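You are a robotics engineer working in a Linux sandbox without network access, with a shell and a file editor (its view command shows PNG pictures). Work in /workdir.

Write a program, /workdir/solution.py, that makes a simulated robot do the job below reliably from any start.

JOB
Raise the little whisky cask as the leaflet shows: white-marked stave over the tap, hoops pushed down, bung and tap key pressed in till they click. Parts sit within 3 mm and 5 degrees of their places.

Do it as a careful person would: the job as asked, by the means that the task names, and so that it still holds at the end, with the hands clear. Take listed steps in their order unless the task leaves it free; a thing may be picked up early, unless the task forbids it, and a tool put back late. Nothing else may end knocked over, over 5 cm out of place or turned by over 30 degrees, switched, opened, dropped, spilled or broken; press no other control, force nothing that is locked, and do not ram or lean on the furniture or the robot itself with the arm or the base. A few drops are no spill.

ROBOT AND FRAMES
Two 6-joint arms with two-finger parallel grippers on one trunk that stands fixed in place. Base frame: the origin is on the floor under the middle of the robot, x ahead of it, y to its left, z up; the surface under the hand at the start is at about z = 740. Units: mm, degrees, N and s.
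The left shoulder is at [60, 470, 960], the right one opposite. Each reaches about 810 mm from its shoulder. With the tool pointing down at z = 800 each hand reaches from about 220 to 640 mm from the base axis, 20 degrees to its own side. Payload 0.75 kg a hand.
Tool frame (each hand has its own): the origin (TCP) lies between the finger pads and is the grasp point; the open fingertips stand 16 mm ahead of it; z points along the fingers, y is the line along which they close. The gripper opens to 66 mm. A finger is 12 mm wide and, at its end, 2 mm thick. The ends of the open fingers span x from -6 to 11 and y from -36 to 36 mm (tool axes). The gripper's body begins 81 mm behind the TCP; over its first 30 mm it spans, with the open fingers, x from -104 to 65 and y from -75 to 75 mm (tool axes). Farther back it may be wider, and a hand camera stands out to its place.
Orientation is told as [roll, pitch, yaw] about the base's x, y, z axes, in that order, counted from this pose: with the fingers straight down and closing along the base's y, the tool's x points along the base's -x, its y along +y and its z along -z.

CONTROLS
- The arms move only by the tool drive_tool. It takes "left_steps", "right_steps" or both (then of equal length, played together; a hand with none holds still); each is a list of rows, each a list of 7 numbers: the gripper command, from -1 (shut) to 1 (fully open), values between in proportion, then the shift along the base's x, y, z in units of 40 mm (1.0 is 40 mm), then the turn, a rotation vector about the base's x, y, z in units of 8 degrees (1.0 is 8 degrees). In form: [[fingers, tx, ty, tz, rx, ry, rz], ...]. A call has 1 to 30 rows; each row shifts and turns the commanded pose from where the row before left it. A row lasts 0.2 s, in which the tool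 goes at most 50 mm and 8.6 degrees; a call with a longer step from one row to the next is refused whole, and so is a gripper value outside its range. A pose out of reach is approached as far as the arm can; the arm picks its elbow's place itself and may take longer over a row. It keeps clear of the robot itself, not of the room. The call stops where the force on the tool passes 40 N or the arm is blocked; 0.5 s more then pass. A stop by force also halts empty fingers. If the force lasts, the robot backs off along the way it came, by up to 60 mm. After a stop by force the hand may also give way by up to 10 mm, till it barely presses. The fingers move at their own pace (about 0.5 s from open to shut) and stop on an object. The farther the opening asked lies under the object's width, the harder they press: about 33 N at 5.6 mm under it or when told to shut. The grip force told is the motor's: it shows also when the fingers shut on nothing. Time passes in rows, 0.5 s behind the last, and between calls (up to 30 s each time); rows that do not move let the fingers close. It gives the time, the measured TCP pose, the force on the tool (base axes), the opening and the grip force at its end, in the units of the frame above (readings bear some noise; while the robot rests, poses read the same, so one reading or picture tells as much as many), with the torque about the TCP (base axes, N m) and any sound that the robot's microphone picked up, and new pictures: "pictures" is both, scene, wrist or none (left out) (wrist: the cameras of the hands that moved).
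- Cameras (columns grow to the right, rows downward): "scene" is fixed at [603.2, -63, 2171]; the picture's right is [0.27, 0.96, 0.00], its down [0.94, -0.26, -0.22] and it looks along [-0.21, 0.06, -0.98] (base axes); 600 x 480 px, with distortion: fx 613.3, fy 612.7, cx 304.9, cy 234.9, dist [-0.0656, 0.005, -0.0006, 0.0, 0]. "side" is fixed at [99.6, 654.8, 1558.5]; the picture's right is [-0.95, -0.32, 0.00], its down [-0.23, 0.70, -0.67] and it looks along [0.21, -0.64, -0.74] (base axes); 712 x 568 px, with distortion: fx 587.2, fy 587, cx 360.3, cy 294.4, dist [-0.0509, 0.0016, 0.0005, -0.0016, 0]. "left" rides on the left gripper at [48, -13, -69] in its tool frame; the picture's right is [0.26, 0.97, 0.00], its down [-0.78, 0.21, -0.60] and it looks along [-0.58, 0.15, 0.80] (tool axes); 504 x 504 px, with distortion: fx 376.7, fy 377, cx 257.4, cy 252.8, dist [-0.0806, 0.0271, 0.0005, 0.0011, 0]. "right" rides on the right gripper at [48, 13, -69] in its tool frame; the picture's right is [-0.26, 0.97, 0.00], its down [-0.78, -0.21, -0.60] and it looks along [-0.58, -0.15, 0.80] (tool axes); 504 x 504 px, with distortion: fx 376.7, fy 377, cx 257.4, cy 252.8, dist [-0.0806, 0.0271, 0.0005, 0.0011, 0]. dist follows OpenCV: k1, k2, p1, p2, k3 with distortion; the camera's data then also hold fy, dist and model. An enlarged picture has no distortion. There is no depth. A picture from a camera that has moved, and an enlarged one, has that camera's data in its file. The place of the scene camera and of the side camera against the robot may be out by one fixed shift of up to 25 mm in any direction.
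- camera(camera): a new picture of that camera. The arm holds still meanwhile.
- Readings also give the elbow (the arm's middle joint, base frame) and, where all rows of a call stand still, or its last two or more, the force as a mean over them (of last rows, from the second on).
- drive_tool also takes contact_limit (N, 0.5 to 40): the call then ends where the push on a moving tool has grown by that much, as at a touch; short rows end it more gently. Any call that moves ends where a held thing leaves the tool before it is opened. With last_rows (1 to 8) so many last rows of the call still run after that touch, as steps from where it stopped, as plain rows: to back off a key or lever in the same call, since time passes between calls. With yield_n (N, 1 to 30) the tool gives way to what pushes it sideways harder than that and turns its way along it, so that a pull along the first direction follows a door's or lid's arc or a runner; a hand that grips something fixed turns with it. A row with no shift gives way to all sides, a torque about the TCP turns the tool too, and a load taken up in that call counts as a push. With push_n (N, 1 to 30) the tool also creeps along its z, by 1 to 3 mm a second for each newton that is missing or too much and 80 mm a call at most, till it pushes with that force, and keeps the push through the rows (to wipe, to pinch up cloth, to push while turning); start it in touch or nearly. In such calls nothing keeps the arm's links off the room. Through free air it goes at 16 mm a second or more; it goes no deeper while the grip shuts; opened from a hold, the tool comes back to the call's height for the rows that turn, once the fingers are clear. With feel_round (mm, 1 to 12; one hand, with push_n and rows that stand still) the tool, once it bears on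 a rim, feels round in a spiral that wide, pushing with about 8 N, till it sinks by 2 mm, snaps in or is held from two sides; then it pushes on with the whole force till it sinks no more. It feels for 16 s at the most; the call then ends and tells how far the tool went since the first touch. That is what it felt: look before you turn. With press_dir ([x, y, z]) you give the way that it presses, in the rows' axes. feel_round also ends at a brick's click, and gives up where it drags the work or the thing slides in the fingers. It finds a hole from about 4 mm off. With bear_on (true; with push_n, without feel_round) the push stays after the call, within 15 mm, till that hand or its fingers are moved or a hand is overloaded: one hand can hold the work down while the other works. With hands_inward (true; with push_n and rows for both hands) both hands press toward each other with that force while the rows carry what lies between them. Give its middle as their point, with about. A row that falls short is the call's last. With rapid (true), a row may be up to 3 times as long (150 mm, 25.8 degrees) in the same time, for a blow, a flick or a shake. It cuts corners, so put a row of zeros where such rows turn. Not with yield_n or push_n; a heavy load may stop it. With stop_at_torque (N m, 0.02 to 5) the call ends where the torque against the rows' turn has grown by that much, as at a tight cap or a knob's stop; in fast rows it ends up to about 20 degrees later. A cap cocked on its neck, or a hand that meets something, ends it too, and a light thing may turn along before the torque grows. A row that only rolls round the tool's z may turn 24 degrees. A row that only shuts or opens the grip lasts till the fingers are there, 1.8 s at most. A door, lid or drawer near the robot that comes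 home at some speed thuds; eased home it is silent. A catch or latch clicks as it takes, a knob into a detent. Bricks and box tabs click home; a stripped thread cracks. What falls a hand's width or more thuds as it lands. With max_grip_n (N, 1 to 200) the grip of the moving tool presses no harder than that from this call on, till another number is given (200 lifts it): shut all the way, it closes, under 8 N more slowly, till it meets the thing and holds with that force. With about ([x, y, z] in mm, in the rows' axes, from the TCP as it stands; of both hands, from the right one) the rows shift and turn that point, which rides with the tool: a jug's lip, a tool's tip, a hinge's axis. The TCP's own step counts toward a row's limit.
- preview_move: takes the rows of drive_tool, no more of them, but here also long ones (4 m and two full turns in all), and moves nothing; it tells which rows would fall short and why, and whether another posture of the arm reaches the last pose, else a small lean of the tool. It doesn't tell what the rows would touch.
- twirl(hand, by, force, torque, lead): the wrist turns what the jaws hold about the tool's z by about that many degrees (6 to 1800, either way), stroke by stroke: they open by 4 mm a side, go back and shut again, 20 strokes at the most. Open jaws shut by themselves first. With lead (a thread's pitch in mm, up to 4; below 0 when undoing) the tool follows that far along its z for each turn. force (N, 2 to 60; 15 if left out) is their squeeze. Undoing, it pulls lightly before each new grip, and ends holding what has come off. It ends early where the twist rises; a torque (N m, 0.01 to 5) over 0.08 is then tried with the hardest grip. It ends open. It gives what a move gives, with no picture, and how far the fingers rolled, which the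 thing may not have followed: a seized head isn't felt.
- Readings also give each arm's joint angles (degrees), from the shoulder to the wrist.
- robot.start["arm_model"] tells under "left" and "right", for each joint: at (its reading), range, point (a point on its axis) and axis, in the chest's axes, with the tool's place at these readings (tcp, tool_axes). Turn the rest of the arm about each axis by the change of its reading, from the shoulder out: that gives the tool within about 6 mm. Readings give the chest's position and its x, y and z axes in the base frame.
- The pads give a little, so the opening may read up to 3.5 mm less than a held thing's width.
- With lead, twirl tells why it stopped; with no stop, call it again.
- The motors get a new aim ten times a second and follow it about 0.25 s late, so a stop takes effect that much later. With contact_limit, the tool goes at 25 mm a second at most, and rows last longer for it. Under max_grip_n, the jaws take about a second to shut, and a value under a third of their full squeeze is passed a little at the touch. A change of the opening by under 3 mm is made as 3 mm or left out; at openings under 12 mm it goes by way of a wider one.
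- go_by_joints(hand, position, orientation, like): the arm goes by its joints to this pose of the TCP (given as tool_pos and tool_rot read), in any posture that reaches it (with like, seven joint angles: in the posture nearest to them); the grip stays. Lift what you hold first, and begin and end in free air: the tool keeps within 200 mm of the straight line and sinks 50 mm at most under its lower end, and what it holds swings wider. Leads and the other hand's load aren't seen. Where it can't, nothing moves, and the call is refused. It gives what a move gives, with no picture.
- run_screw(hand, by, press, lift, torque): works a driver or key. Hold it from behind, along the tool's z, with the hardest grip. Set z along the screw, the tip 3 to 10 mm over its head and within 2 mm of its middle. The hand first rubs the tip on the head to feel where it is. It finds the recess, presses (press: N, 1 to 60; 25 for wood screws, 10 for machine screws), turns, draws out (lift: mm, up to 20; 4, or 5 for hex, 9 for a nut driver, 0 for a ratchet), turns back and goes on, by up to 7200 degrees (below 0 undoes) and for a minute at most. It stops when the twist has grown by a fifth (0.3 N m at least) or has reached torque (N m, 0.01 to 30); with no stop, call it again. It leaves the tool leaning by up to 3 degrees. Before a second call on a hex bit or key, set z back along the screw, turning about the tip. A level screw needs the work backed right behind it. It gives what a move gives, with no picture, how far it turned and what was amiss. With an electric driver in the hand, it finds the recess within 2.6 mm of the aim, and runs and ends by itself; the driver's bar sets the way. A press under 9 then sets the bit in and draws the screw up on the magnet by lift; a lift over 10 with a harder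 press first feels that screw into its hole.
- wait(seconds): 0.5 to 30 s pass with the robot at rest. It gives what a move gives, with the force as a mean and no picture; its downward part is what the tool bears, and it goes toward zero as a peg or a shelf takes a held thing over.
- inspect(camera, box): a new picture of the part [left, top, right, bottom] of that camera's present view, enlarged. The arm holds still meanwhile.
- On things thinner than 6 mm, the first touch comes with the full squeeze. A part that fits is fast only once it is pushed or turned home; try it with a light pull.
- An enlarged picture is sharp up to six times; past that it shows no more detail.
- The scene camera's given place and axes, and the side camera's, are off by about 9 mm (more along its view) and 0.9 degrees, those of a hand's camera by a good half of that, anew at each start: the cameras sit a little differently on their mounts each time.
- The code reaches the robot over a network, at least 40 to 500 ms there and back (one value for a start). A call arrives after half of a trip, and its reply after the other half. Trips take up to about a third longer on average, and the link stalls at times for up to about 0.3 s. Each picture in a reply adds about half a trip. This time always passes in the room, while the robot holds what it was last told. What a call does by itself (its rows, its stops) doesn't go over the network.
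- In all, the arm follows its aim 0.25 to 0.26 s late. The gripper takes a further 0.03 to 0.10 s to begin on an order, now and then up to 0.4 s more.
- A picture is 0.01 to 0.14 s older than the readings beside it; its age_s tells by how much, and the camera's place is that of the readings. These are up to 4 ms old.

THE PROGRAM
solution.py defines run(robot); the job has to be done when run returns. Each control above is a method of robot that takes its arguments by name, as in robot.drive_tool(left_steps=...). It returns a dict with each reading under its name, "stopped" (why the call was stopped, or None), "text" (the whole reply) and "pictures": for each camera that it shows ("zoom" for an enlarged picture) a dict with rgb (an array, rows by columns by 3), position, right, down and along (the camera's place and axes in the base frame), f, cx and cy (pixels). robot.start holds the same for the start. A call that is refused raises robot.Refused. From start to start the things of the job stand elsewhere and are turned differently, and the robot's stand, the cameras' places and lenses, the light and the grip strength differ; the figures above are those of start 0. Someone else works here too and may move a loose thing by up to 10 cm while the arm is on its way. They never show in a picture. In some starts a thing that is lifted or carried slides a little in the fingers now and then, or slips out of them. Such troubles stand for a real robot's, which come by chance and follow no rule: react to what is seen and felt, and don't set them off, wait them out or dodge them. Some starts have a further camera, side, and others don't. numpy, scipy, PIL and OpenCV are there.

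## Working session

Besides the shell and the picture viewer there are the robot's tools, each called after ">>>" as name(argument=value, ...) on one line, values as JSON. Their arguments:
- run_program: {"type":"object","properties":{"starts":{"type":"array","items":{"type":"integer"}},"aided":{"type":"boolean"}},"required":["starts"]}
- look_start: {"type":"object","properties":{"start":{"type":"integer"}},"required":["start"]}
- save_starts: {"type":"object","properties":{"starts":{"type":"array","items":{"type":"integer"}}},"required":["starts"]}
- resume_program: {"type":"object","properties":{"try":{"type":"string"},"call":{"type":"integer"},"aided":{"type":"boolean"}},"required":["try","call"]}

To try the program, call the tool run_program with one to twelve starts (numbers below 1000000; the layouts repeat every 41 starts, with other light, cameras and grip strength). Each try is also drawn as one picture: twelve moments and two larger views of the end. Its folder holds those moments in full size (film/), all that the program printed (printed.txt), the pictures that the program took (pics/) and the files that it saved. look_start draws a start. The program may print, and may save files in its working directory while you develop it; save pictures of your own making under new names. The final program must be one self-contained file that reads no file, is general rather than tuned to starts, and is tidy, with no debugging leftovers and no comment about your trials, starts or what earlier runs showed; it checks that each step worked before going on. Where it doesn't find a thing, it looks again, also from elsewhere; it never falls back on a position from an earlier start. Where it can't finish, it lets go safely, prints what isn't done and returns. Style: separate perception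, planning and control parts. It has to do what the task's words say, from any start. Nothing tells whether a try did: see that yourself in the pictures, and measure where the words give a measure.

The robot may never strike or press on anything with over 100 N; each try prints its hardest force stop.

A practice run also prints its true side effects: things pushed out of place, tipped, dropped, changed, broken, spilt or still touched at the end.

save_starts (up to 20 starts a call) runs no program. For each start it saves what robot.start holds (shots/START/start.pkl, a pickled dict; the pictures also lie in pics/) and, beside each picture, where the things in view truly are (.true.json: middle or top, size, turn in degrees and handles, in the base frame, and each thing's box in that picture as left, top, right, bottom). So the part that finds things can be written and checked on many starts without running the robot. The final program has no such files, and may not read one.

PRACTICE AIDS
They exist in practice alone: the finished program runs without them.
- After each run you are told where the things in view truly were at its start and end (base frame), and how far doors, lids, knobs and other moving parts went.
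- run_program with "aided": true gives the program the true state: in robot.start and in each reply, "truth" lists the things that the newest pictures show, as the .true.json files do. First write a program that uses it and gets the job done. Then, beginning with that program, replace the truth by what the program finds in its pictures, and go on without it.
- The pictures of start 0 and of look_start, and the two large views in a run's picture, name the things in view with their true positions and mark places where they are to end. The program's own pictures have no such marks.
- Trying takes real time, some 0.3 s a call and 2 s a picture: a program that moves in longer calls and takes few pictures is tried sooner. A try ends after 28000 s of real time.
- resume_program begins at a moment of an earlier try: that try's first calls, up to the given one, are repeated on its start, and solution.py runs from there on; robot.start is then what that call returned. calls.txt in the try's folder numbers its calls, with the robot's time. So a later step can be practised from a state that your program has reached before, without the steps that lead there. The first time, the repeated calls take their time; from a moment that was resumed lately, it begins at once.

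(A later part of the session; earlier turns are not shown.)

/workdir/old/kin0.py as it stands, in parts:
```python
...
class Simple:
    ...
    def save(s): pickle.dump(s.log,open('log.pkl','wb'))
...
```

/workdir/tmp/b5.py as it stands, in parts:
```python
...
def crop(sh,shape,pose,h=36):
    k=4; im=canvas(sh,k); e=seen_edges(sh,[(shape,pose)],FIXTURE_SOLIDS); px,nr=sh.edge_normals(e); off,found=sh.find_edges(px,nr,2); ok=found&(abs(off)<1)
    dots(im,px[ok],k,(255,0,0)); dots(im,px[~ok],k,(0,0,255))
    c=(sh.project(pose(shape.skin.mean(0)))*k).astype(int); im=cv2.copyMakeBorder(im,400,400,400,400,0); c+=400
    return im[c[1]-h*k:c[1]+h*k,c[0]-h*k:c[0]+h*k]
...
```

```bash
cd /workdir && (timeout 280 python3 tmp/mock.py -s -r 3 21 & timeout 280 python3 tmp/mock.py -r 32; wait) 2>&1 | cut -c1-300; awk 'length>132' solution.py | wc -l; grep -n "open(\|pickle\|truth" solution.py; head -30 solution.py
```

```text
3 sim 860 cpu 49 staves 0 lar:r11 med:r11 sma:l11 lid:l20 bun:r20 bun:r20 tap:r0 tap:r38 tap:l20
32 sim 1434 cpu 62 staves 14 lar:r11 med:r11 sma:l11 lid:l20 bun:l30 bun:r20 tap:r0 tap:r38 tap:l20
21 sim 790 cpu 42 staves 0 lar:r11 med:r11 sma:l11 lid:l20 bun:r20 bun:r20 tap:r38 tap:l20
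0
"""Raise a small whisky cask: twelve staves, three hoops, lid, bung and tap key.

Parts of this file: geometry, the arms' kinematics, shapes of the things, perception,
planning, control, and the steps of the job.  Units are mm, degrees and N.
"""
import collections
import contextlib
import copy
import functools
import itertools

import cv2
import numpy as np
from scipy.sparse.csgraph import dijkstra
from scipy.spatial import ConvexHull, KDTree
from scipy.spatial.distance import cdist
from scipy.spatial.transform import Rotation

cv2.setNumThreads(1)

# ======================================================================================
# Geometry
# ======================================================================================

EX, EY, EZ = np.eye(3)
RAD = np.pi / 180


def unit(v):
    v = np.asarray(v, float)
```

```bash
cd /workdir && rm -rf old/src_041 && cp -r src old/src_041 && cp solution.py old/solution_041.py; df -h /workdir | tail -1
```

```text
/dev/vda        252G   13G   69G  16% /
```

>>> run_program(starts=[518,519,520,521,522,523,524,525,526,527,528,529])

```text
start 518: the program ran to its end; ended at 1705 s after 803 calls; force stops 0; side effects: none; picture: runs/041_start518/film.png
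truly, at the start (base frame, mm): marked tap stave middle [411.0, 330.0, 815.0], turned 0.0 degrees; oak stave middle [475.0, 515.0, 815.0], turned 0.0 degrees; oak stave middle [475.0, 478.0, 815.0], turned 0.0 degrees; oak stave middle [475.0, 441.0, 815.0], turned 0.0 degrees; oak stave middle [475.0, 404.0, 815.0], turned 0.0 degrees; oak stave middle [475.0, 367.0, 815.0], turned 0.0 degrees; oak stave middle [475.0, 330.0, 815.0], turned 0.0 degrees; oak stave middle [411.0, 515.0, 815.0], turned 0.0 degrees; oak stave middle [411.0, 478.0, 815.0], turned 0.0 degrees; oak stave middle [411.0, 441.0, 815.0], turned 0.0 degrees; oak stave middle [411.0, 404.0, 815.0], turned 0.0 degrees; oak stave middle [411.0, 367.0, 815.0], turned 0.0 degrees; large hoop middle [335.0, 23.0, 747.0], turned -91.0 degrees; medium hoop middle [504.0, -24.0, 747.0], turned 10.0 degrees; small hoop middle [293.0, 491.0, 747.0], turned 84.0 degrees; cask lid middle [295.0, 347.0, 757.0], turned 92.0 degrees
truly, at the end (base frame, mm): marked tap stave middle [345.0, 195.0, 872.0], turned -90.0 degrees; oak stave middle [352.0, 224.0, 872.0], turned -120.0 degrees; oak stave middle [373.0, 243.0, 872.0], turned -150.0 degrees; oak stave middle [400.0, 251.0, 872.0], turned 180.0 degrees; oak stave middle [427.0, 243.0, 872.0], turned 150.0 degrees; oak stave middle [372.0, 147.0, 872.0], turned -30.0 degrees; oak stave middle [400.0, 140.0, 872.0], turned 0.0 degrees; oak stave middle [448.0, 167.0, 872.0], turned 60.0 degrees; oak stave middle [455.0, 195.0, 872.0], turned 90.0 degrees; oak stave middle [448.0, 223.0, 872.0], turned 120.0 degrees; oak stave middle [427.0, 147.0, 872.0], turned 30.0 degrees; oak stave middle [352.0, 168.0, 872.0], turned -60.0 degrees; large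 hoop middle [400.0, 195.0, 845.0], turned -166.0 degrees; medium hoop middle [400.0, 195.0, 884.0], turned -8.0 degrees; small hoop middle [400.0, 195.0, 923.0], turned 118.0 degrees; cask lid middle [401.0, 195.0, 951.0], turned 15.0 degrees
Trying again: the tap key is no longer where it was

start 519: the program ran to its end; ended at 1579 s after 824 calls; force stops 0; side effects: none; picture: runs/041_start519/film.png
truly, at the start (base frame, mm): marked tap stave middle [411.0, 231.0, 815.0], turned 0.0 degrees; oak stave middle [475.0, 416.0, 815.0], turned 0.0 degrees; oak stave middle [475.0, 379.0, 815.0], turned 0.0 degrees; oak stave middle [475.0, 342.0, 815.0], turned 0.0 degrees; oak stave middle [475.0, 305.0, 815.0], turned 0.0 degrees; oak stave middle [475.0, 268.0, 815.0], turned 0.0 degrees; oak stave middle [475.0, 231.0, 815.0], turned 0.0 degrees; oak stave middle [411.0, 416.0, 815.0], turned 0.0 degrees; oak stave middle [411.0, 379.0, 815.0], turned 0.0 degrees; oak stave middle [411.0, 342.0, 815.0], turned 0.0 degrees; oak stave middle [411.0, 305.0, 815.0], turned 0.0 degrees; oak stave middle [411.0, 268.0, 815.0], turned 0.0 degrees; large hoop middle [327.0, -75.0, 747.0], turned 87.0 degrees; medium hoop middle [551.0, -165.0, 747.0], turned -69.0 degrees; small hoop middle [302.0, 406.0, 747.0], turned 97.0 degrees; cask lid middle [292.0, 233.0, 757.0], turned 90.0 degrees
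truly, at the end (base frame, mm): marked tap stave middle [346.0, 94.0, 872.0], turned -89.0 degrees; oak stave middle [373.0, 143.0, 872.0], turned -149.0 degrees; oak stave middle [400.0, 150.0, 872.0], turned -179.0 degrees; oak stave middle [449.0, 68.0, 872.0], turned 61.0 degrees; oak stave middle [456.0, 96.0, 872.0], turned 91.0 degrees; oak stave middle [449.0, 124.0, 872.0], turned 121.0 degrees; oak stave middle [428.0, 143.0, 872.0], turned 151.0 degrees; oak stave middle [353.0, 122.0, 872.0], turned -119.0 degrees; oak stave middle [429.0, 47.0, 872.0], turned 31.0 degrees; oak stave middle [354.0, 67.0, 872.0], turned -59.0 degrees; oak stave middle [374.0, 47.0, 872.0], turned -29.0 degrees; oak stave middle [402.0, 40.0, 872.0], turned 1.0 degrees; large hoop middle [401.0, 95.0, 844.0], turned -3.0 degrees; medium hoop middle [401.0, 95.0, 883.0], turned -15.0 degrees; small hoop middle [401.0, 95.0, 922.0], turned -172.0 degrees; cask lid middle [401.0, 95.0, 951.0], turned -91.0 degrees

start 520: the program ran to its end; ended at 1464 s after 785 calls; force stops 0; side effects: none; picture: runs/041_start520/film.png
truly, at the start (base frame, mm): marked tap stave middle [411.0, 130.0, 815.0], turned 0.0 degrees; oak stave middle [475.0, 315.0, 815.0], turned 0.0 degrees; oak stave middle [475.0, 278.0, 815.0], turned 0.0 degrees; oak stave middle [475.0, 241.0, 815.0], turned 0.0 degrees; oak stave middle [475.0, 204.0, 815.0], turned 0.0 degrees; oak stave middle [475.0, 167.0, 815.0], turned 0.0 degrees; oak stave middle [475.0, 130.0, 815.0], turned 0.0 degrees; oak stave middle [411.0, 315.0, 815.0], turned 0.0 degrees; oak stave middle [411.0, 278.0, 815.0], turned 0.0 degrees; oak stave middle [411.0, 241.0, 815.0], turned 0.0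 degrees; oak stave middle [411.0, 204.0, 815.0], turned 0.0 degrees; oak stave middle [411.0, 167.0, 815.0], turned 0.0 degrees; large hoop middle [286.0, -168.0, 747.0], turned 94.0 degrees; medium hoop middle [535.0, -243.0, 747.0], turned -85.0 degrees; small hoop middle [281.0, 292.0, 747.0], turned 99.0 degrees; cask lid middle [287.0, 148.0, 757.0], turned 89.0 degrees
truly, at the end (base frame, mm): marked tap stave middle [345.0, -5.0, 872.0], turned -90.0 degrees; oak stave middle [401.0, 50.0, 872.0], turned 180.0 degrees; oak stave middle [448.0, 23.0, 872.0], turned 120.0 degrees; oak stave middle [456.0, -5.0, 872.0], turned 90.0 degrees; oak stave middle [428.0, 43.0, 872.0], turned 150.0 degrees; oak stave middle [372.0, 43.0, 872.0], turned -150.0 degrees; oak stave middle [352.0, 22.0, 872.0], turned -120.0 degrees; oak stave middle [428.0, -53.0, 872.0], turned 30.0 degrees; oak stave middle [448.0, -33.0, 872.0], turned 60.0 degrees; oak stave middle [400.0, -60.0, 872.0], turned 0.0 degrees; oak stave middle [373.0, -53.0, 872.0], turned -30.0 degrees; oak stave middle [352.0, -33.0, 872.0], turned -60.0 degrees; large hoop middle [400.0, -5.0, 844.0], turned -48.0 degrees; medium hoop middle [400.0, -5.0, 882.0], turned -5.0 degrees; small hoop middle [400.0, -5.0, 922.0], turned -41.0 degrees; cask lid middle [400.0, -6.0, 951.0], turned -17.0 degrees

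start 521: the program ran to its end; ended at 1813 s after 900 calls; force stops 0; side effects: none; picture: runs/041_start521/film.png
truly, at the start (base frame, mm): marked tap stave middle [411.0, 280.0, 815.0], turned 0.0 degrees; oak stave middle [475.0, 465.0, 815.0], turned 0.0 degrees; oak stave middle [475.0, 428.0, 815.0], turned 0.0 degrees; oak stave middle [475.0, 391.0, 815.0], turned 0.0 degrees; oak stave middle [475.0, 354.0, 815.0], turned 0.0 degrees; oak stave middle [475.0, 317.0, 815.0], turned 0.0 degrees; oak stave middle [475.0, 280.0, 815.0], turned 0.0 degrees; oak stave middle [411.0, 465.0, 815.0], turned 0.0 degrees; oak stave middle [411.0, 428.0, 815.0], turned 0.0 degrees; oak stave middle [411.0, 391.0, 815.0], turned 0.0 degrees; oak stave middle [411.0, 354.0, 815.0], turned 0.0 degrees; oak stave middle [411.0, 317.0, 815.0], turned 0.0 degrees; large hoop middle [300.0, -36.0, 747.0], turned 109.0 degrees; medium hoop middle [476.0, -29.0, 747.0], turned 78.0 degrees; small hoop middle [291.0, 446.0, 747.0], turned 110.0 degrees; cask lid middle [292.0, 283.0, 757.0], turned 90.0 degrees
truly, at the end (base frame, mm): marked tap stave middle [345.0, 145.0, 872.0], turned -90.0 degrees; oak stave middle [455.0, 145.0, 872.0], turned 90.0 degrees; oak stave middle [400.0, 201.0, 872.0], turned 180.0 degrees; oak stave middle [427.0, 193.0, 872.0], turned 150.0 degrees; oak stave middle [448.0, 117.0, 872.0], turned 60.0 degrees; oak stave middle [427.0, 97.0, 872.0], turned 30.0 degrees; oak stave middle [352.0, 173.0, 872.0], turned -120.0 degrees; oak stave middle [448.0, 173.0, 872.0], turned 120.0 degrees; oak stave middle [373.0, 193.0, 872.0], turned -150.0 degrees; oak stave middle [400.0, 90.0, 872.0], turned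 0.0 degrees; oak stave middle [372.0, 97.0, 872.0], turned -30.0 degrees; oak stave middle [352.0, 117.0, 872.0], turned -60.0 degrees; large hoop middle [400.0, 145.0, 843.0], turned 169.0 degrees; medium hoop middle [400.0, 145.0, 883.0], turned 100.0 degrees; small hoop middle [400.0, 145.0, 924.0], turned 110.0 degrees; cask lid middle [400.0, 145.0, 951.0], turned 110.0 degrees

start 522: the program ran to its end; ended at 1643 s after 774 calls; force stops 0; side effects: none; picture: runs/041_start522/film.png
truly, at the start (base frame, mm): marked tap stave middle [411.0, 280.0, 815.0], turned 0.0 degrees; oak stave middle [475.0, 465.0, 815.0], turned 0.0 degrees; oak stave middle [475.0, 428.0, 815.0], turned 0.0 degrees; oak stave middle [475.0, 391.0, 815.0], turned 0.0 degrees; oak stave middle [475.0, 354.0, 815.0], turned 0.0 degrees; oak stave middle [475.0, 317.0, 815.0], turned 0.0 degrees; oak stave middle [475.0, 280.0, 815.0], turned 0.0 degrees; oak stave middle [411.0, 465.0, 815.0], turned 0.0 degrees; oak stave middle [411.0, 428.0, 815.0], turned 0.0 degrees; oak stave middle [411.0, 391.0, 815.0], turned 0.0 degrees; oak stave middle [411.0, 354.0, 815.0], turned 0.0 degrees; oak stave middle [411.0, 317.0, 815.0], turned 0.0 degrees; large hoop middle [347.0, -22.0, 747.0], turned -9.0 degrees; medium hoop middle [570.0, 166.0, 747.0], turned -92.0 degrees; small hoop middle [287.0, 454.0, 747.0], turned -82.0 degrees; cask lid middle [272.0, 294.0, 757.0], turned 87.0 degrees
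truly, at the end (base frame, mm): marked tap stave middle [345.0, 145.0, 872.0], turned -90.0 degrees; oak stave middle [352.0, 173.0, 872.0], turned -120.0 degrees; oak stave middle [400.0, 200.0, 872.0], turned -180.0 degrees; oak stave middle [455.0, 145.0, 872.0], turned 90.0 degrees; oak stave middle [428.0, 97.0, 872.0], turned 30.0 degrees; oak stave middle [448.0, 117.0, 872.0], turned 60.0 degrees; oak stave middle [448.0, 172.0, 872.0], turned 120.0 degrees; oak stave middle [373.0, 193.0, 872.0], turned -150.0 degrees; oak stave middle [428.0, 193.0, 872.0], turned 150.0 degrees; oak stave middle [400.0, 90.0, 872.0], turned 0.0 degrees; oak stave middle [373.0, 97.0, 872.0], turned -30.0 degrees; oak stave middle [352.0, 117.0, 872.0], turned -60.0 degrees; large hoop middle [400.0, 145.0, 843.0], turned -30.0 degrees; medium hoop middle [400.0, 145.0, 883.0], turned -161.0 degrees; small hoop middle [400.0, 145.0, 923.0], turned 6.0 degrees; cask lid middle [401.0, 145.0, 951.0], turned 121.0 degrees

start 523: the program ran to its end; ended at 1950 s after 1055 calls; force stops 0; side effects: none; picture: runs/041_start523/film.png
truly, at the start (base frame, mm): marked tap stave middle [461.0, 130.0, 815.0], turned 0.0 degrees; oak stave middle [525.0, 315.0, 815.0], turned 0.0 degrees; oak stave middle [525.0, 278.0, 815.0], turned 0.0 degrees; oak stave middle [525.0, 241.0, 815.0], turned 0.0 degrees; oak stave middle [525.0, 204.0, 815.0], turned 0.0 degrees; oak stave middle [525.0, 167.0, 815.0], turned 0.0 degrees; oak stave middle [525.0, 130.0, 815.0], turned 0.0 degrees; oak stave middle [461.0, 315.0, 815.0], turned 0.0 degrees; oak stave middle [461.0, 278.0, 815.0], turned 0.0 degrees; oak stave middle [461.0, 241.0, 815.0],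 turned 0.0 degrees; oak stave middle [461.0, 204.0, 815.0], turned 0.0 degrees; oak stave middle [461.0, 167.0, 815.0], turned 0.0 degrees; large hoop middle [355.0, -199.0, 747.0], turned 173.0 degrees; medium hoop middle [596.0, -206.0, 747.0], turned -3.0 degrees; small hoop middle [628.0, 216.0, 747.0], turned 85.0 degrees; cask lid middle [347.0, 175.0, 757.0], turned 106.0 degrees
truly, at the end (base frame, mm): marked tap stave middle [395.0, -5.0, 872.0], turned -90.0 degrees; oak stave middle [422.0, 43.0, 872.0], turned -150.0 degrees; oak stave middle [478.0, 43.0, 872.0], turned 150.0 degrees; oak stave middle [506.0, -6.0, 872.0], turned 90.0 degrees; oak stave middle [423.0, -53.0, 872.0], turned -30.0 degrees; oak stave middle [402.0, -33.0, 872.0], turned -60.0 degrees; oak stave middle [402.0, 23.0, 872.0], turned -120.0 degrees; oak stave middle [498.0, -33.0, 872.0], turned 60.0 degrees; oak stave middle [478.0, -53.0, 872.0], turned 30.0 degrees; oak stave middle [498.0, 23.0, 872.0], turned 120.0 degrees; oak stave middle [450.0, 51.0, 872.0], turned 180.0 degrees; oak stave middle [450.0, -60.0, 872.0], turned 0.0 degrees; large hoop middle [450.0, -5.0, 844.0], turned -25.0 degrees; medium hoop middle [450.0, -5.0, 882.0], turned -25.0 degrees; small hoop middle [450.0, -5.0, 921.0], turned 71.0 degrees; cask lid middle [450.0, -5.0, 951.0], turned 177.0 degrees

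start 524: the program ran to its end; ended at 2132 s after 1095 calls; force stops 0; side effects: none; picture: runs/041_start524/film.png
truly, at the start (base frame, mm): marked tap stave middle [361.0, -20.0, 815.0], turned 0.0 degrees; oak stave middle [425.0, 165.0, 815.0], turned 0.0 degrees; oak stave middle [425.0, 128.0, 815.0], turned 0.0 degrees; oak stave middle [425.0, 91.0, 815.0], turned 0.0 degrees; oak stave middle [425.0, 54.0, 815.0], turned 0.0 degrees; oak stave middle [425.0, 17.0, 815.0], turned 0.0 degrees; oak stave middle [425.0, -20.0, 815.0], turned 0.0 degrees; oak stave middle [361.0, 165.0, 815.0], turned 0.0 degrees; oak stave middle [361.0, 128.0, 815.0], turned 0.0 degrees; oak stave middle [361.0, 91.0, 815.0], turned 0.0 degrees; oak stave middle [361.0, 54.0, 815.0], turned 0.0 degrees; oak stave middle [361.0, 17.0, 815.0], turned 0.0 degrees; large hoop middle [277.0, -367.0, 747.0], turned 90.0 degrees; medium hoop middle [517.0, -366.0, 747.0], turned 5.0 degrees; small hoop middle [247.0, 155.0, 747.0], turned 78.0 degrees; cask lid middle [255.0, -8.0, 757.0], turned 98.0 degrees
truly, at the end (base frame, mm): marked tap stave middle [294.0, -155.0, 872.0], turned -90.0 degrees; oak stave middle [302.0, -127.0, 872.0], turned -120.0 degrees; oak stave middle [322.0, -203.0, 872.0], turned -30.0 degrees; oak stave middle [302.0, -183.0, 872.0], turned -60.0 degrees; oak stave middle [398.0, -127.0, 872.0], turned 120.0 degrees; oak stave middle [378.0, -107.0, 872.0], turned 150.0 degrees; oak stave middle [350.0, -100.0, 872.0], turned -180.0 degrees; oak stave middle [350.0, -211.0, 872.0], turned 0.0 degrees; oak stave middle [377.0, -203.0, 872.0], turned 30.0 degrees; oak stave middle [398.0, -182.0, 872.0], turned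 60.0 degrees; oak stave middle [405.0, -155.0, 872.0], turned 90.0 degrees; oak stave middle [323.0, -107.0, 872.0], turned -150.0 degrees; large hoop middle [350.0, -155.0, 844.0], turned -103.0 degrees; medium hoop middle [350.0, -155.0, 882.0], turned -169.0 degrees; small hoop middle [350.0, -155.0, 922.0], turned 139.0 degrees; cask lid middle [351.0, -155.0, 951.0], turned 77.0 degrees

start 525: the program ran to its end; ended at 1679 s after 824 calls; force stops 0; side effects: none; picture: runs/041_start525/film.png
truly, at the start (base frame, mm): marked tap stave middle [461.0, 230.0, 815.0], turned 0.0 degrees; oak stave middle [525.0, 415.0, 815.0], turned 0.0 degrees; oak stave middle [525.0, 378.0, 815.0], turned 0.0 degrees; oak stave middle [525.0, 341.0, 815.0], turned 0.0 degrees; oak stave middle [525.0, 304.0, 815.0], turned 0.0 degrees; oak stave middle [525.0, 267.0, 815.0], turned 0.0 degrees; oak stave middle [525.0, 230.0, 815.0], turned 0.0 degrees; oak stave middle [461.0, 415.0, 815.0], turned 0.0 degrees; oak stave middle [461.0, 378.0, 815.0], turned 0.0 degrees; oak stave middle [461.0, 341.0, 815.0], turned 0.0 degrees; oak stave middle [461.0, 304.0, 815.0], turned 0.0 degrees; oak stave middle [461.0, 267.0, 815.0], turned 0.0 degrees; large hoop middle [381.0, -79.0, 747.0], turned 98.0 degrees; medium hoop middle [613.0, 120.0, 747.0], turned -80.0 degrees; small hoop middle [329.0, 402.0, 747.0], turned 83.0 degrees; cask lid middle [335.0, 244.0, 757.0], turned 89.0 degrees
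truly, at the end (base frame, mm): marked tap stave middle [395.0, 95.0, 872.0], turned -90.0 degrees; oak stave middle [402.0, 123.0, 872.0], turned -120.0 degrees; oak stave middle [450.0, 150.0, 872.0], turned -180.0 degrees; oak stave middle [498.0, 123.0, 872.0], turned 120.0 degrees; oak stave middle [505.0, 95.0, 872.0], turned 90.0 degrees; oak stave middle [402.0, 67.0, 872.0], turned -60.0 degrees; oak stave middle [477.0, 143.0, 872.0], turned 150.0 degrees; oak stave middle [422.0, 143.0, 872.0], turned -150.0 degrees; oak stave middle [423.0, 47.0, 872.0], turned -30.0 degrees; oak stave middle [450.0, 40.0, 872.0], turned 0.0 degrees; oak stave middle [498.0, 67.0, 872.0], turned 60.0 degrees; oak stave middle [478.0, 47.0, 872.0], turned 30.0 degrees; large hoop middle [450.0, 95.0, 843.0], turned 112.0 degrees; medium hoop middle [450.0, 95.0, 882.0], turned -99.0 degrees; small hoop middle [450.0, 95.0, 922.0], turned -161.0 degrees; cask lid middle [451.0, 95.0, 951.0], turned -155.0 degrees

start 526: the program ran to its end; ended at 2140 s after 931 calls; force stops 0; side effects: none; picture: runs/041_start526/film.png
truly, at the start (base frame, mm): marked tap stave middle [411.0, 130.0, 815.0], turned 0.0 degrees; oak stave middle [475.0, 315.0, 815.0], turned 0.0 degrees; oak stave middle [475.0, 278.0, 815.0], turned 0.0 degrees; oak stave middle [475.0, 241.0, 815.0], turned 0.0 degrees; oak stave middle [475.0, 204.0, 815.0], turned 0.0 degrees; oak stave middle [475.0, 167.0, 815.0], turned 0.0 degrees; oak stave middle [475.0, 130.0, 815.0], turned 0.0 degrees; oak stave middle [411.0, 315.0, 815.0], turned 0.0 degrees; oak stave middle [411.0, 278.0, 815.0], turned 0.0 degrees; oak stave middle [411.0, 241.0, 815.0], turned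 0.0 degrees; oak stave middle [411.0, 204.0, 815.0], turned 0.0 degrees; oak stave middle [411.0, 167.0, 815.0], turned 0.0 degrees; large hoop middle [283.0, -183.0, 747.0], turned 86.0 degrees; medium hoop middle [525.0, -297.0, 747.0], turned 104.0 degrees; small hoop middle [288.0, 280.0, 747.0], turned 99.0 degrees; cask lid middle [284.0, 136.0, 757.0], turned 91.0 degrees
truly, at the end (base frame, mm): marked tap stave middle [345.0, -5.0, 872.0], turned -90.0 degrees; oak stave middle [352.0, -33.0, 872.0], turned -60.0 degrees; oak stave middle [372.0, 43.0, 872.0], turned -150.0 degrees; oak stave middle [448.0, 22.0, 872.0], turned 120.0 degrees; oak stave middle [428.0, 43.0, 872.0], turned 150.0 degrees; oak stave middle [400.0, 50.0, 872.0], turned 180.0 degrees; oak stave middle [352.0, 23.0, 872.0], turned -120.0 degrees; oak stave middle [448.0, -33.0, 872.0], turned 60.0 degrees; oak stave middle [428.0, -53.0, 872.0], turned 30.0 degrees; oak stave middle [400.0, -60.0, 872.0], turned 0.0 degrees; oak stave middle [372.0, -53.0, 872.0], turned -30.0 degrees; oak stave middle [456.0, -5.0, 872.0], turned 90.0 degrees; large hoop middle [400.0, -5.0, 844.0], turned -20.0 degrees; medium hoop middle [400.0, -5.0, 884.0], turned -156.0 degrees; small hoop middle [400.0, -5.0, 923.0], turned -87.0 degrees; cask lid middle [399.0, -6.0, 951.0], turned 127.0 degrees

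start 527: the program ran to its end; ended at 1509 s after 791 calls; force stops 0; side effects: none; picture: runs/041_start527/film.png
truly, at the start (base frame, mm): marked tap stave middle [461.0, 230.0, 815.0], turned 0.0 degrees; oak stave middle [525.0, 415.0, 815.0], turned 0.0 degrees; oak stave middle [525.0, 378.0, 815.0], turned 0.0 degrees; oak stave middle [525.0, 341.0, 815.0], turned 0.0 degrees; oak stave middle [525.0, 304.0, 815.0], turned 0.0 degrees; oak stave middle [525.0, 267.0, 815.0], turned 0.0 degrees; oak stave middle [525.0, 230.0, 815.0], turned 0.0 degrees; oak stave middle [461.0, 415.0, 815.0], turned 0.0 degrees; oak stave middle [461.0, 378.0, 815.0], turned 0.0 degrees; oak stave middle [461.0, 341.0, 815.0], turned 0.0 degrees; oak stave middle [461.0, 304.0, 815.0], turned 0.0 degrees; oak stave middle [461.0, 267.0, 815.0], turned 0.0 degrees; large hoop middle [414.0, -82.0, 747.0], turned -94.0 degrees; medium hoop middle [584.0, -84.0, 747.0], turned -83.0 degrees; small hoop middle [349.0, 407.0, 747.0], turned 101.0 degrees; cask lid middle [358.0, 239.0, 757.0], turned 85.0 degrees
truly, at the end (base frame, mm): marked tap stave middle [395.0, 95.0, 872.0], turned -90.0 degrees; oak stave middle [402.0, 123.0, 872.0], turned -120.0 degrees; oak stave middle [450.0, 150.0, 872.0], turned 180.0 degrees; oak stave middle [402.0, 68.0, 872.0], turned -60.0 degrees; oak stave middle [505.0, 95.0, 872.0], turned 90.0 degrees; oak stave middle [498.0, 123.0, 872.0], turned 120.0 degrees; oak stave middle [477.0, 143.0, 872.0], turned 150.0 degrees; oak stave middle [422.0, 143.0, 872.0], turned -150.0 degrees; oak stave middle [422.0, 47.0, 872.0], turned -30.0 degrees; oak stave middle [498.0, 67.0, 872.0], turned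 60.0 degrees; oak stave middle [478.0, 47.0, 872.0], turned 30.0 degrees; oak stave middle [450.0, 39.0, 872.0], turned 0.0 degrees; large hoop middle [450.0, 95.0, 844.0], turned -151.0 degrees; medium hoop middle [450.0, 95.0, 884.0], turned -83.0 degrees; small hoop middle [450.0, 95.0, 922.0], turned -130.0 degrees; cask lid middle [450.0, 95.0, 951.0], turned -167.0 degrees

start 528: the program ran to its end; ended at 1543 s after 750 calls; force stops 0; side effects: none; picture: runs/041_start528/film.png
truly, at the start (base frame, mm): marked tap stave middle [361.0, 180.0, 815.0], turned 0.0 degrees; oak stave middle [425.0, 365.0, 815.0], turned 0.0 degrees; oak stave middle [425.0, 328.0, 815.0], turned 0.0 degrees; oak stave middle [425.0, 291.0, 815.0], turned 0.0 degrees; oak stave middle [425.0, 254.0, 815.0], turned 0.0 degrees; oak stave middle [425.0, 217.0, 815.0], turned 0.0 degrees; oak stave middle [425.0, 180.0, 815.0], turned 0.0 degrees; oak stave middle [361.0, 365.0, 815.0], turned 0.0 degrees; oak stave middle [361.0, 328.0, 815.0], turned 0.0 degrees; oak stave middle [361.0, 291.0, 815.0], turned 0.0 degrees; oak stave middle [361.0, 254.0, 815.0], turned 0.0 degrees; oak stave middle [361.0, 217.0, 815.0], turned 0.0 degrees; large hoop middle [247.0, -159.0, 747.0], turned 71.0 degrees; medium hoop middle [424.0, -133.0, 747.0], turned 82.0 degrees; small hoop middle [255.0, 350.0, 747.0], turned 82.0 degrees; cask lid middle [242.0, 183.0, 757.0], turned 90.0 degrees
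truly, at the end (base frame, mm): marked tap stave middle [295.0, 45.0, 872.0], turned -90.0 degrees; oak stave middle [322.0, 93.0, 872.0], turned -150.0 degrees; oak stave middle [302.0, 73.0, 872.0], turned -120.0 degrees; oak stave middle [406.0, 45.0, 872.0], turned 90.0 degrees; oak stave middle [398.0, 72.0, 872.0], turned 120.0 degrees; oak stave middle [378.0, 93.0, 872.0], turned 150.0 degrees; oak stave middle [350.0, 100.0, 872.0], turned 180.0 degrees; oak stave middle [398.0, 17.0, 872.0], turned 60.0 degrees; oak stave middle [302.0, 17.0, 872.0], turned -60.0 degrees; oak stave middle [378.0, -3.0, 872.0], turned 30.0 degrees; oak stave middle [350.0, -10.0, 872.0], turned 0.0 degrees; oak stave middle [322.0, -3.0, 872.0], turned -30.0 degrees; large hoop middle [350.0, 45.0, 843.0], turned -52.0 degrees; medium hoop middle [350.0, 45.0, 884.0], turned 85.0 degrees; small hoop middle [350.0, 45.0, 923.0], turned -100.0 degrees; cask lid middle [350.0, 45.0, 951.0], turned 70.0 degrees

start 529: the program ran to its end; ended at 1771 s after 839 calls; force stops 0; side effects: none; picture: runs/041_start529/film.png
truly, at the start (base frame, mm): marked tap stave middle [411.0, 330.0, 815.0], turned 0.0 degrees; oak stave middle [475.0, 515.0, 815.0], turned 0.0 degrees; oak stave middle [475.0, 478.0, 815.0], turned 0.0 degrees; oak stave middle [475.0, 441.0, 815.0], turned 0.0 degrees; oak stave middle [475.0, 404.0, 815.0], turned 0.0 degrees; oak stave middle [475.0, 367.0, 815.0], turned 0.0 degrees; oak stave middle [475.0, 330.0, 815.0], turned 0.0 degrees; oak stave middle [411.0, 515.0, 815.0], turned 0.0 degrees; oak stave middle [411.0, 478.0, 815.0], turned 0.0 degrees; oak stave middle [411.0, 441.0, 815.0], turned 0.0 degrees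; oak stave middle [411.0, 404.0, 815.0], turned 0.0 degrees; oak stave middle [411.0, 367.0, 815.0], turned 0.0 degrees; large hoop middle [329.0, -18.0, 747.0], turned 105.0 degrees; medium hoop middle [534.0, 9.0, 747.0], turned 10.0 degrees; small hoop middle [309.0, 488.0, 747.0], turned 95.0 degrees; cask lid middle [300.0, 340.0, 757.0], turned 89.0 degrees
truly, at the end (base frame, mm): marked tap stave middle [345.0, 195.0, 872.0], turned -90.0 degrees; oak stave middle [352.0, 223.0, 872.0], turned -120.0 degrees; oak stave middle [400.0, 250.0, 872.0], turned -180.0 degrees; oak stave middle [372.0, 243.0, 872.0], turned -150.0 degrees; oak stave middle [428.0, 243.0, 872.0], turned 150.0 degrees; oak stave middle [400.0, 139.0, 872.0], turned 1.0 degrees; oak stave middle [372.0, 147.0, 872.0], turned -30.0 degrees; oak stave middle [448.0, 167.0, 872.0], turned 60.0 degrees; oak stave middle [456.0, 195.0, 872.0], turned 90.0 degrees; oak stave middle [448.0, 223.0, 872.0], turned 120.0 degrees; oak stave middle [428.0, 147.0, 872.0], turned 30.0 degrees; oak stave middle [352.0, 167.0, 872.0], turned -60.0 degrees; large hoop middle [400.0, 195.0, 843.0], turned -147.0 degrees; medium hoop middle [400.0, 195.0, 884.0], turned -19.0 degrees; small hoop middle [400.0, 195.0, 922.0], turned 174.0 degrees; cask lid middle [400.0, 196.0, 951.0], turned -122.0 degrees
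```

```bash
cd /workdir; for d in runs/041_start*; do echo "$d: $(cat $d/printed.txt | wc -l) $(ls $d | tr '\n' ' ')"; done; tail -3 runs/041_start518/calls.txt | cut -c1-300; grep -c -i "click\|snap" runs/041_start*/calls.txt
```

```text
runs/041_start518: 1 calls.txt film film.png pics printed.txt solution.py 
runs/041_start519: 0 calls.txt film film.png pics printed.txt solution.py 
runs/041_start520: 0 calls.txt film film.png pics printed.txt solution.py 
runs/041_start521: 0 calls.txt film film.png pics printed.txt solution.py 
runs/041_start522: 0 calls.txt film film.png pics printed.txt solution.py 
runs/041_start523: 0 calls.txt film film.png pics printed.txt solution.py 
runs/041_start524: 0 calls.txt film film.png pics printed.txt solution.py 
runs/041_start525: 0 calls.txt film film.png pics printed.txt solution.py 
runs/041_start526: 0 calls.txt film film.png pics printed.txt solution.py 
runs/041_start527: 0 calls.txt film film.png pics printed.txt solution.py 
runs/041_start528: 0 calls.txt film film.png pics printed.txt solution.py 
runs/041_start529: 0 calls.txt film film.png pics printed.txt solution.py 
801 1696.6 s camera
802 1703.5 s drive_tool
803 1704.8 s drive_tool
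runs/041_start518/calls.txt:0
runs/041_start519/calls.txt:0
runs/041_start520/calls.txt:0
runs/041_start521/calls.txt:0
runs/041_start522/calls.txt:0
runs/041_start523/calls.txt:0
runs/041_start524/calls.txt:0
runs/041_start525/calls.txt:0
runs/041_start526/calls.txt:0
runs/041_start527/calls.txt:0
runs/041_start528/calls.txt:0
runs/041_start529/calls.txt:0
```

View /workdir/runs/041_start518/film.png

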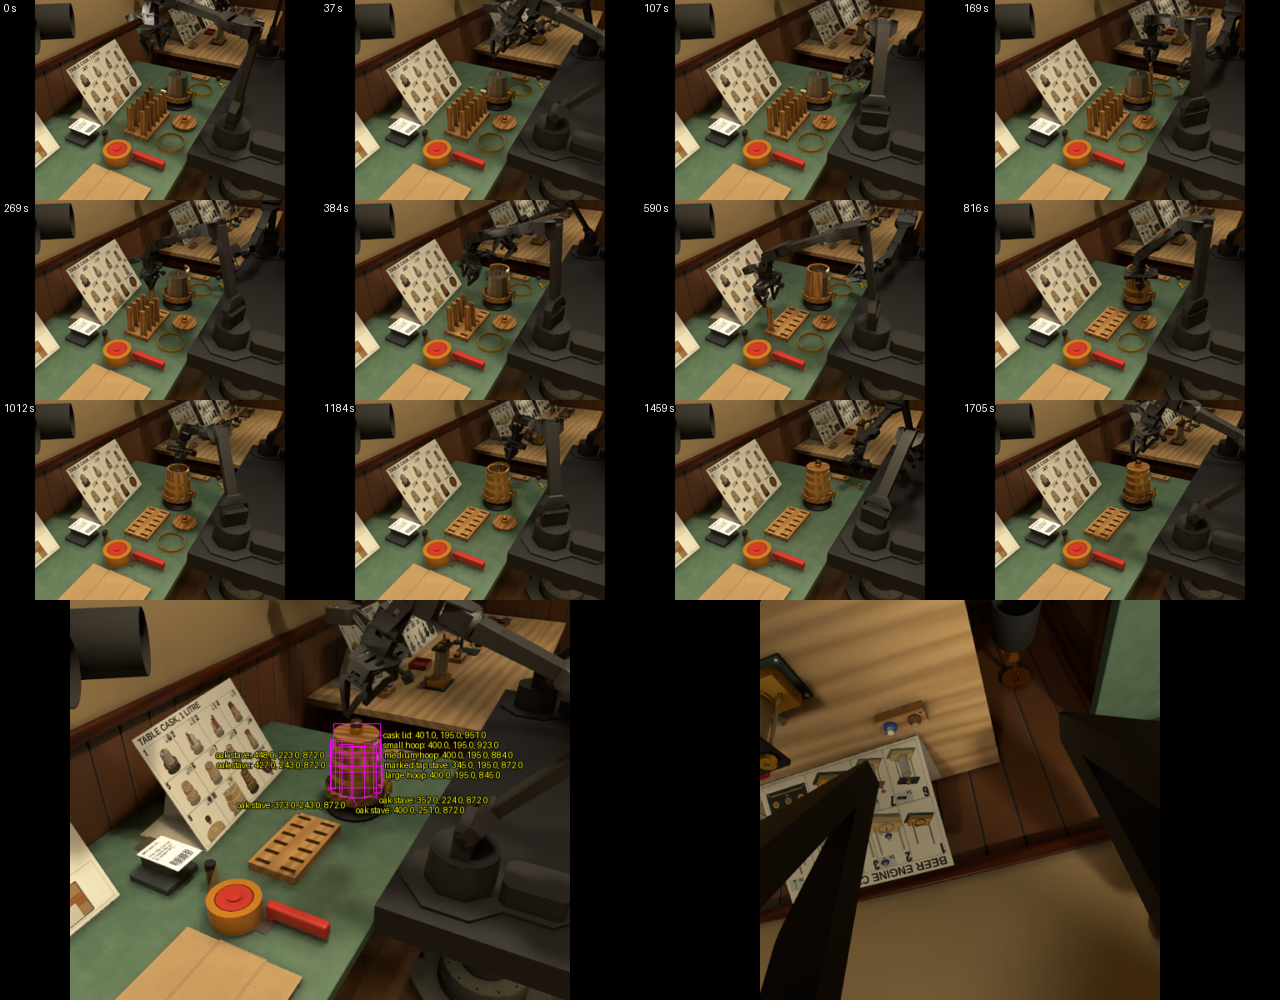

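```bash
cd /workdir && ls runs/041_start518/pics | tail -4; timeout 120 python3 - <<'E'
import glob
from PIL import Image, ImageDraw
W=Image.new('RGB',(4*400,3*400))
for k,n in enumerate(range(518,530)):
    fs=sorted(glob.glob(f'/workdir/runs/041_start{n}/pics/*.png'),key=lambda f:int(f.split('/')[-1].split('_')[0]))
    im=Image.open(fs[-1]).convert('RGB').resize((400,400),Image.LANCZOS)
    ImageDraw.Draw(im).text((4,4),f'{n} {fs[-1].split("/")[-1]}',fill='yellow')
    W.paste(im,(k%4*400,k//4*400))
W.save('/workdir/tmp/end041.png')
E
```

```text
859_left.json
859_left.png
862_left.json
862_left.png
```

View /workdir/tmp/end041.png

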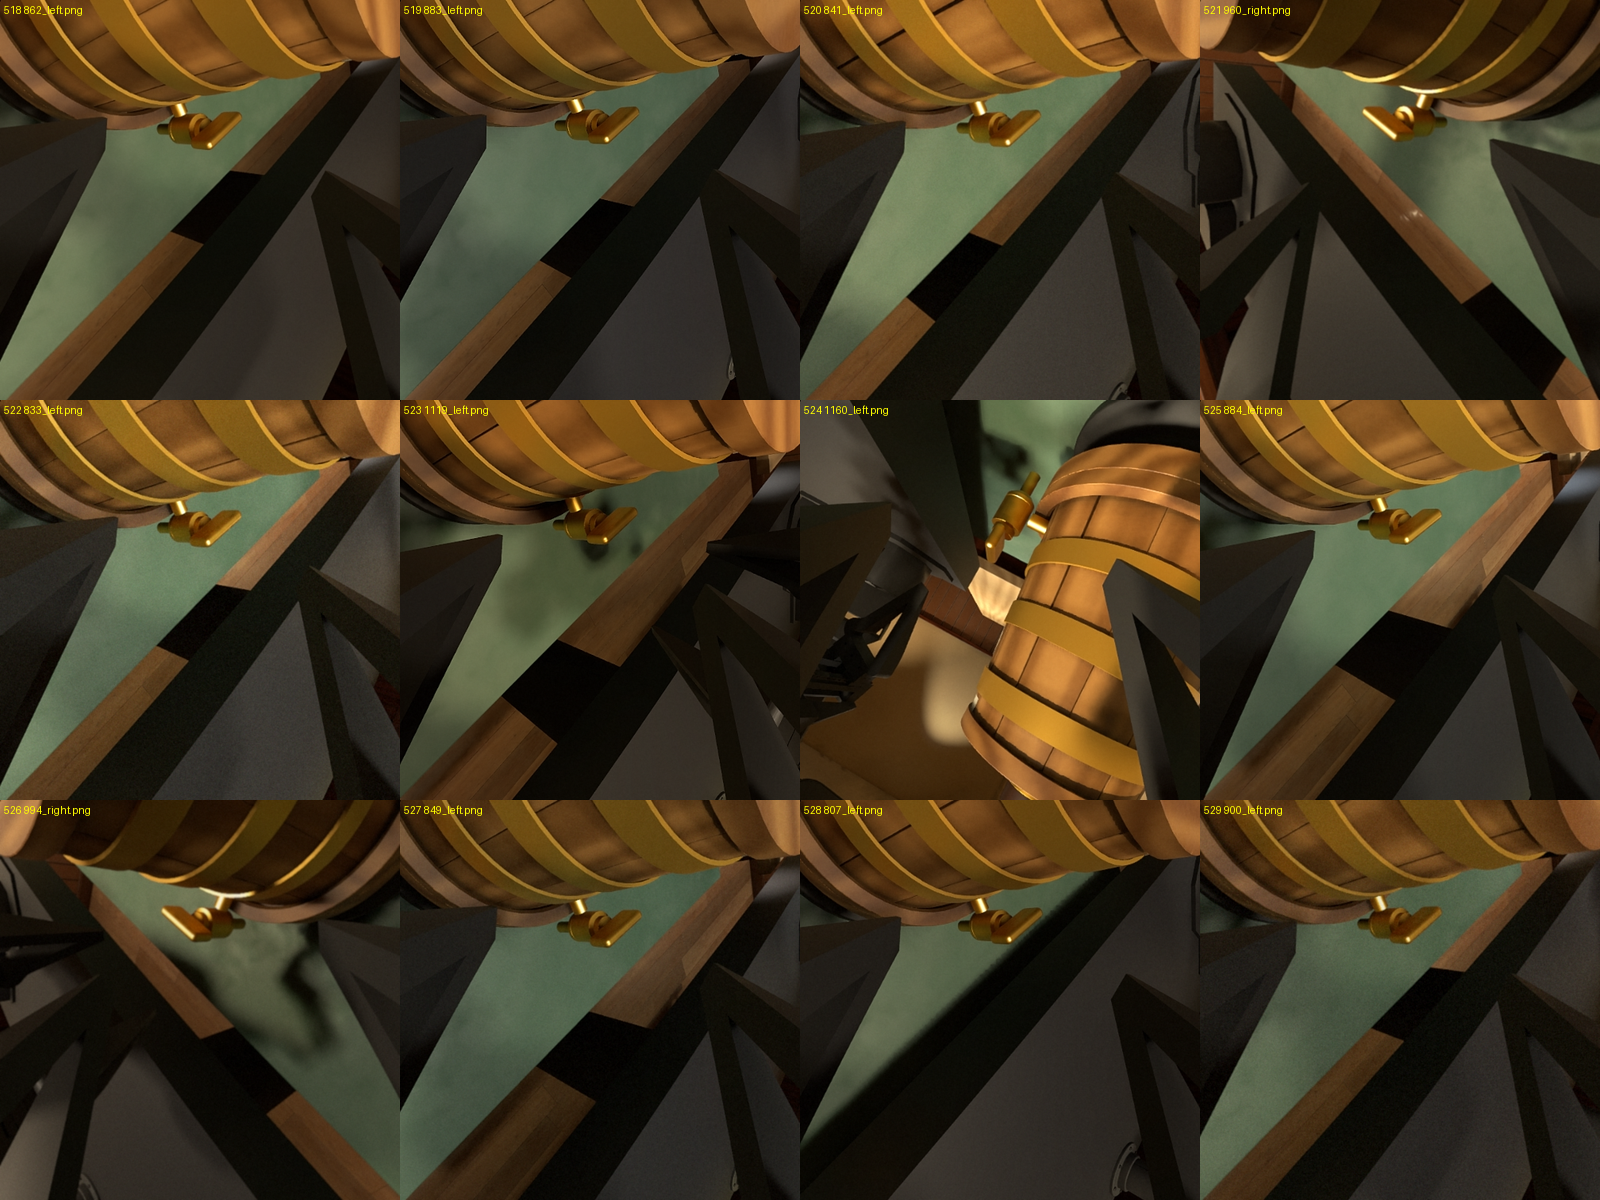

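```bash
cd /workdir && ls runs/041_start518/film; grep -n "clicked" solution.py; timeout 120 python3 - <<'E'
import glob
from PIL import Image, ImageDraw
W=Image.new('RGB',(4*440,3*352))
for k,n in enumerate(range(518,530)):
    fs=sorted(glob.glob(f'/workdir/runs/041_start{n}/film/*'))
    fs=[f for f in fs if f.endswith(('png','jpg'))]
    im=Image.open(fs[11] if len(fs)>11 else fs[-1]).convert('RGB'); w,h=im.size
    im=im.crop((int(w*.25),int(h*.08),int(w*.85),int(h*.68))).resize((440,352),Image.LANCZOS)
    ImageDraw.Draw(im).text((4,4),f'{n}',fill='yellow')
    W.paste(im,(k%4*440,k//4*352))
W.save('/workdir/tmp/end041b.png')
E
```

```text
00_0s.png
01_37s.png
02_107s.png
03_169s.png
04_269s.png
05_384s.png
06_590s.png
07_816s.png
08_1012s.png
09_1184s.png
10_1459s.png
11_1705s.png
695:        self.clicked = False
1940:        self.world.clicked |= any(word in str(self.reply.get("heard")) for word in ("click", "snap"))
2043:                if self.world.clicked or sunk > depth - 0.8 or ((felt > 0.93 or share > 1.8) and gained < 0.5):
2645:            if thing.is_home() and (self.world.clicked or thing.shape is LID):
2646:                self.world.clicked = False
```

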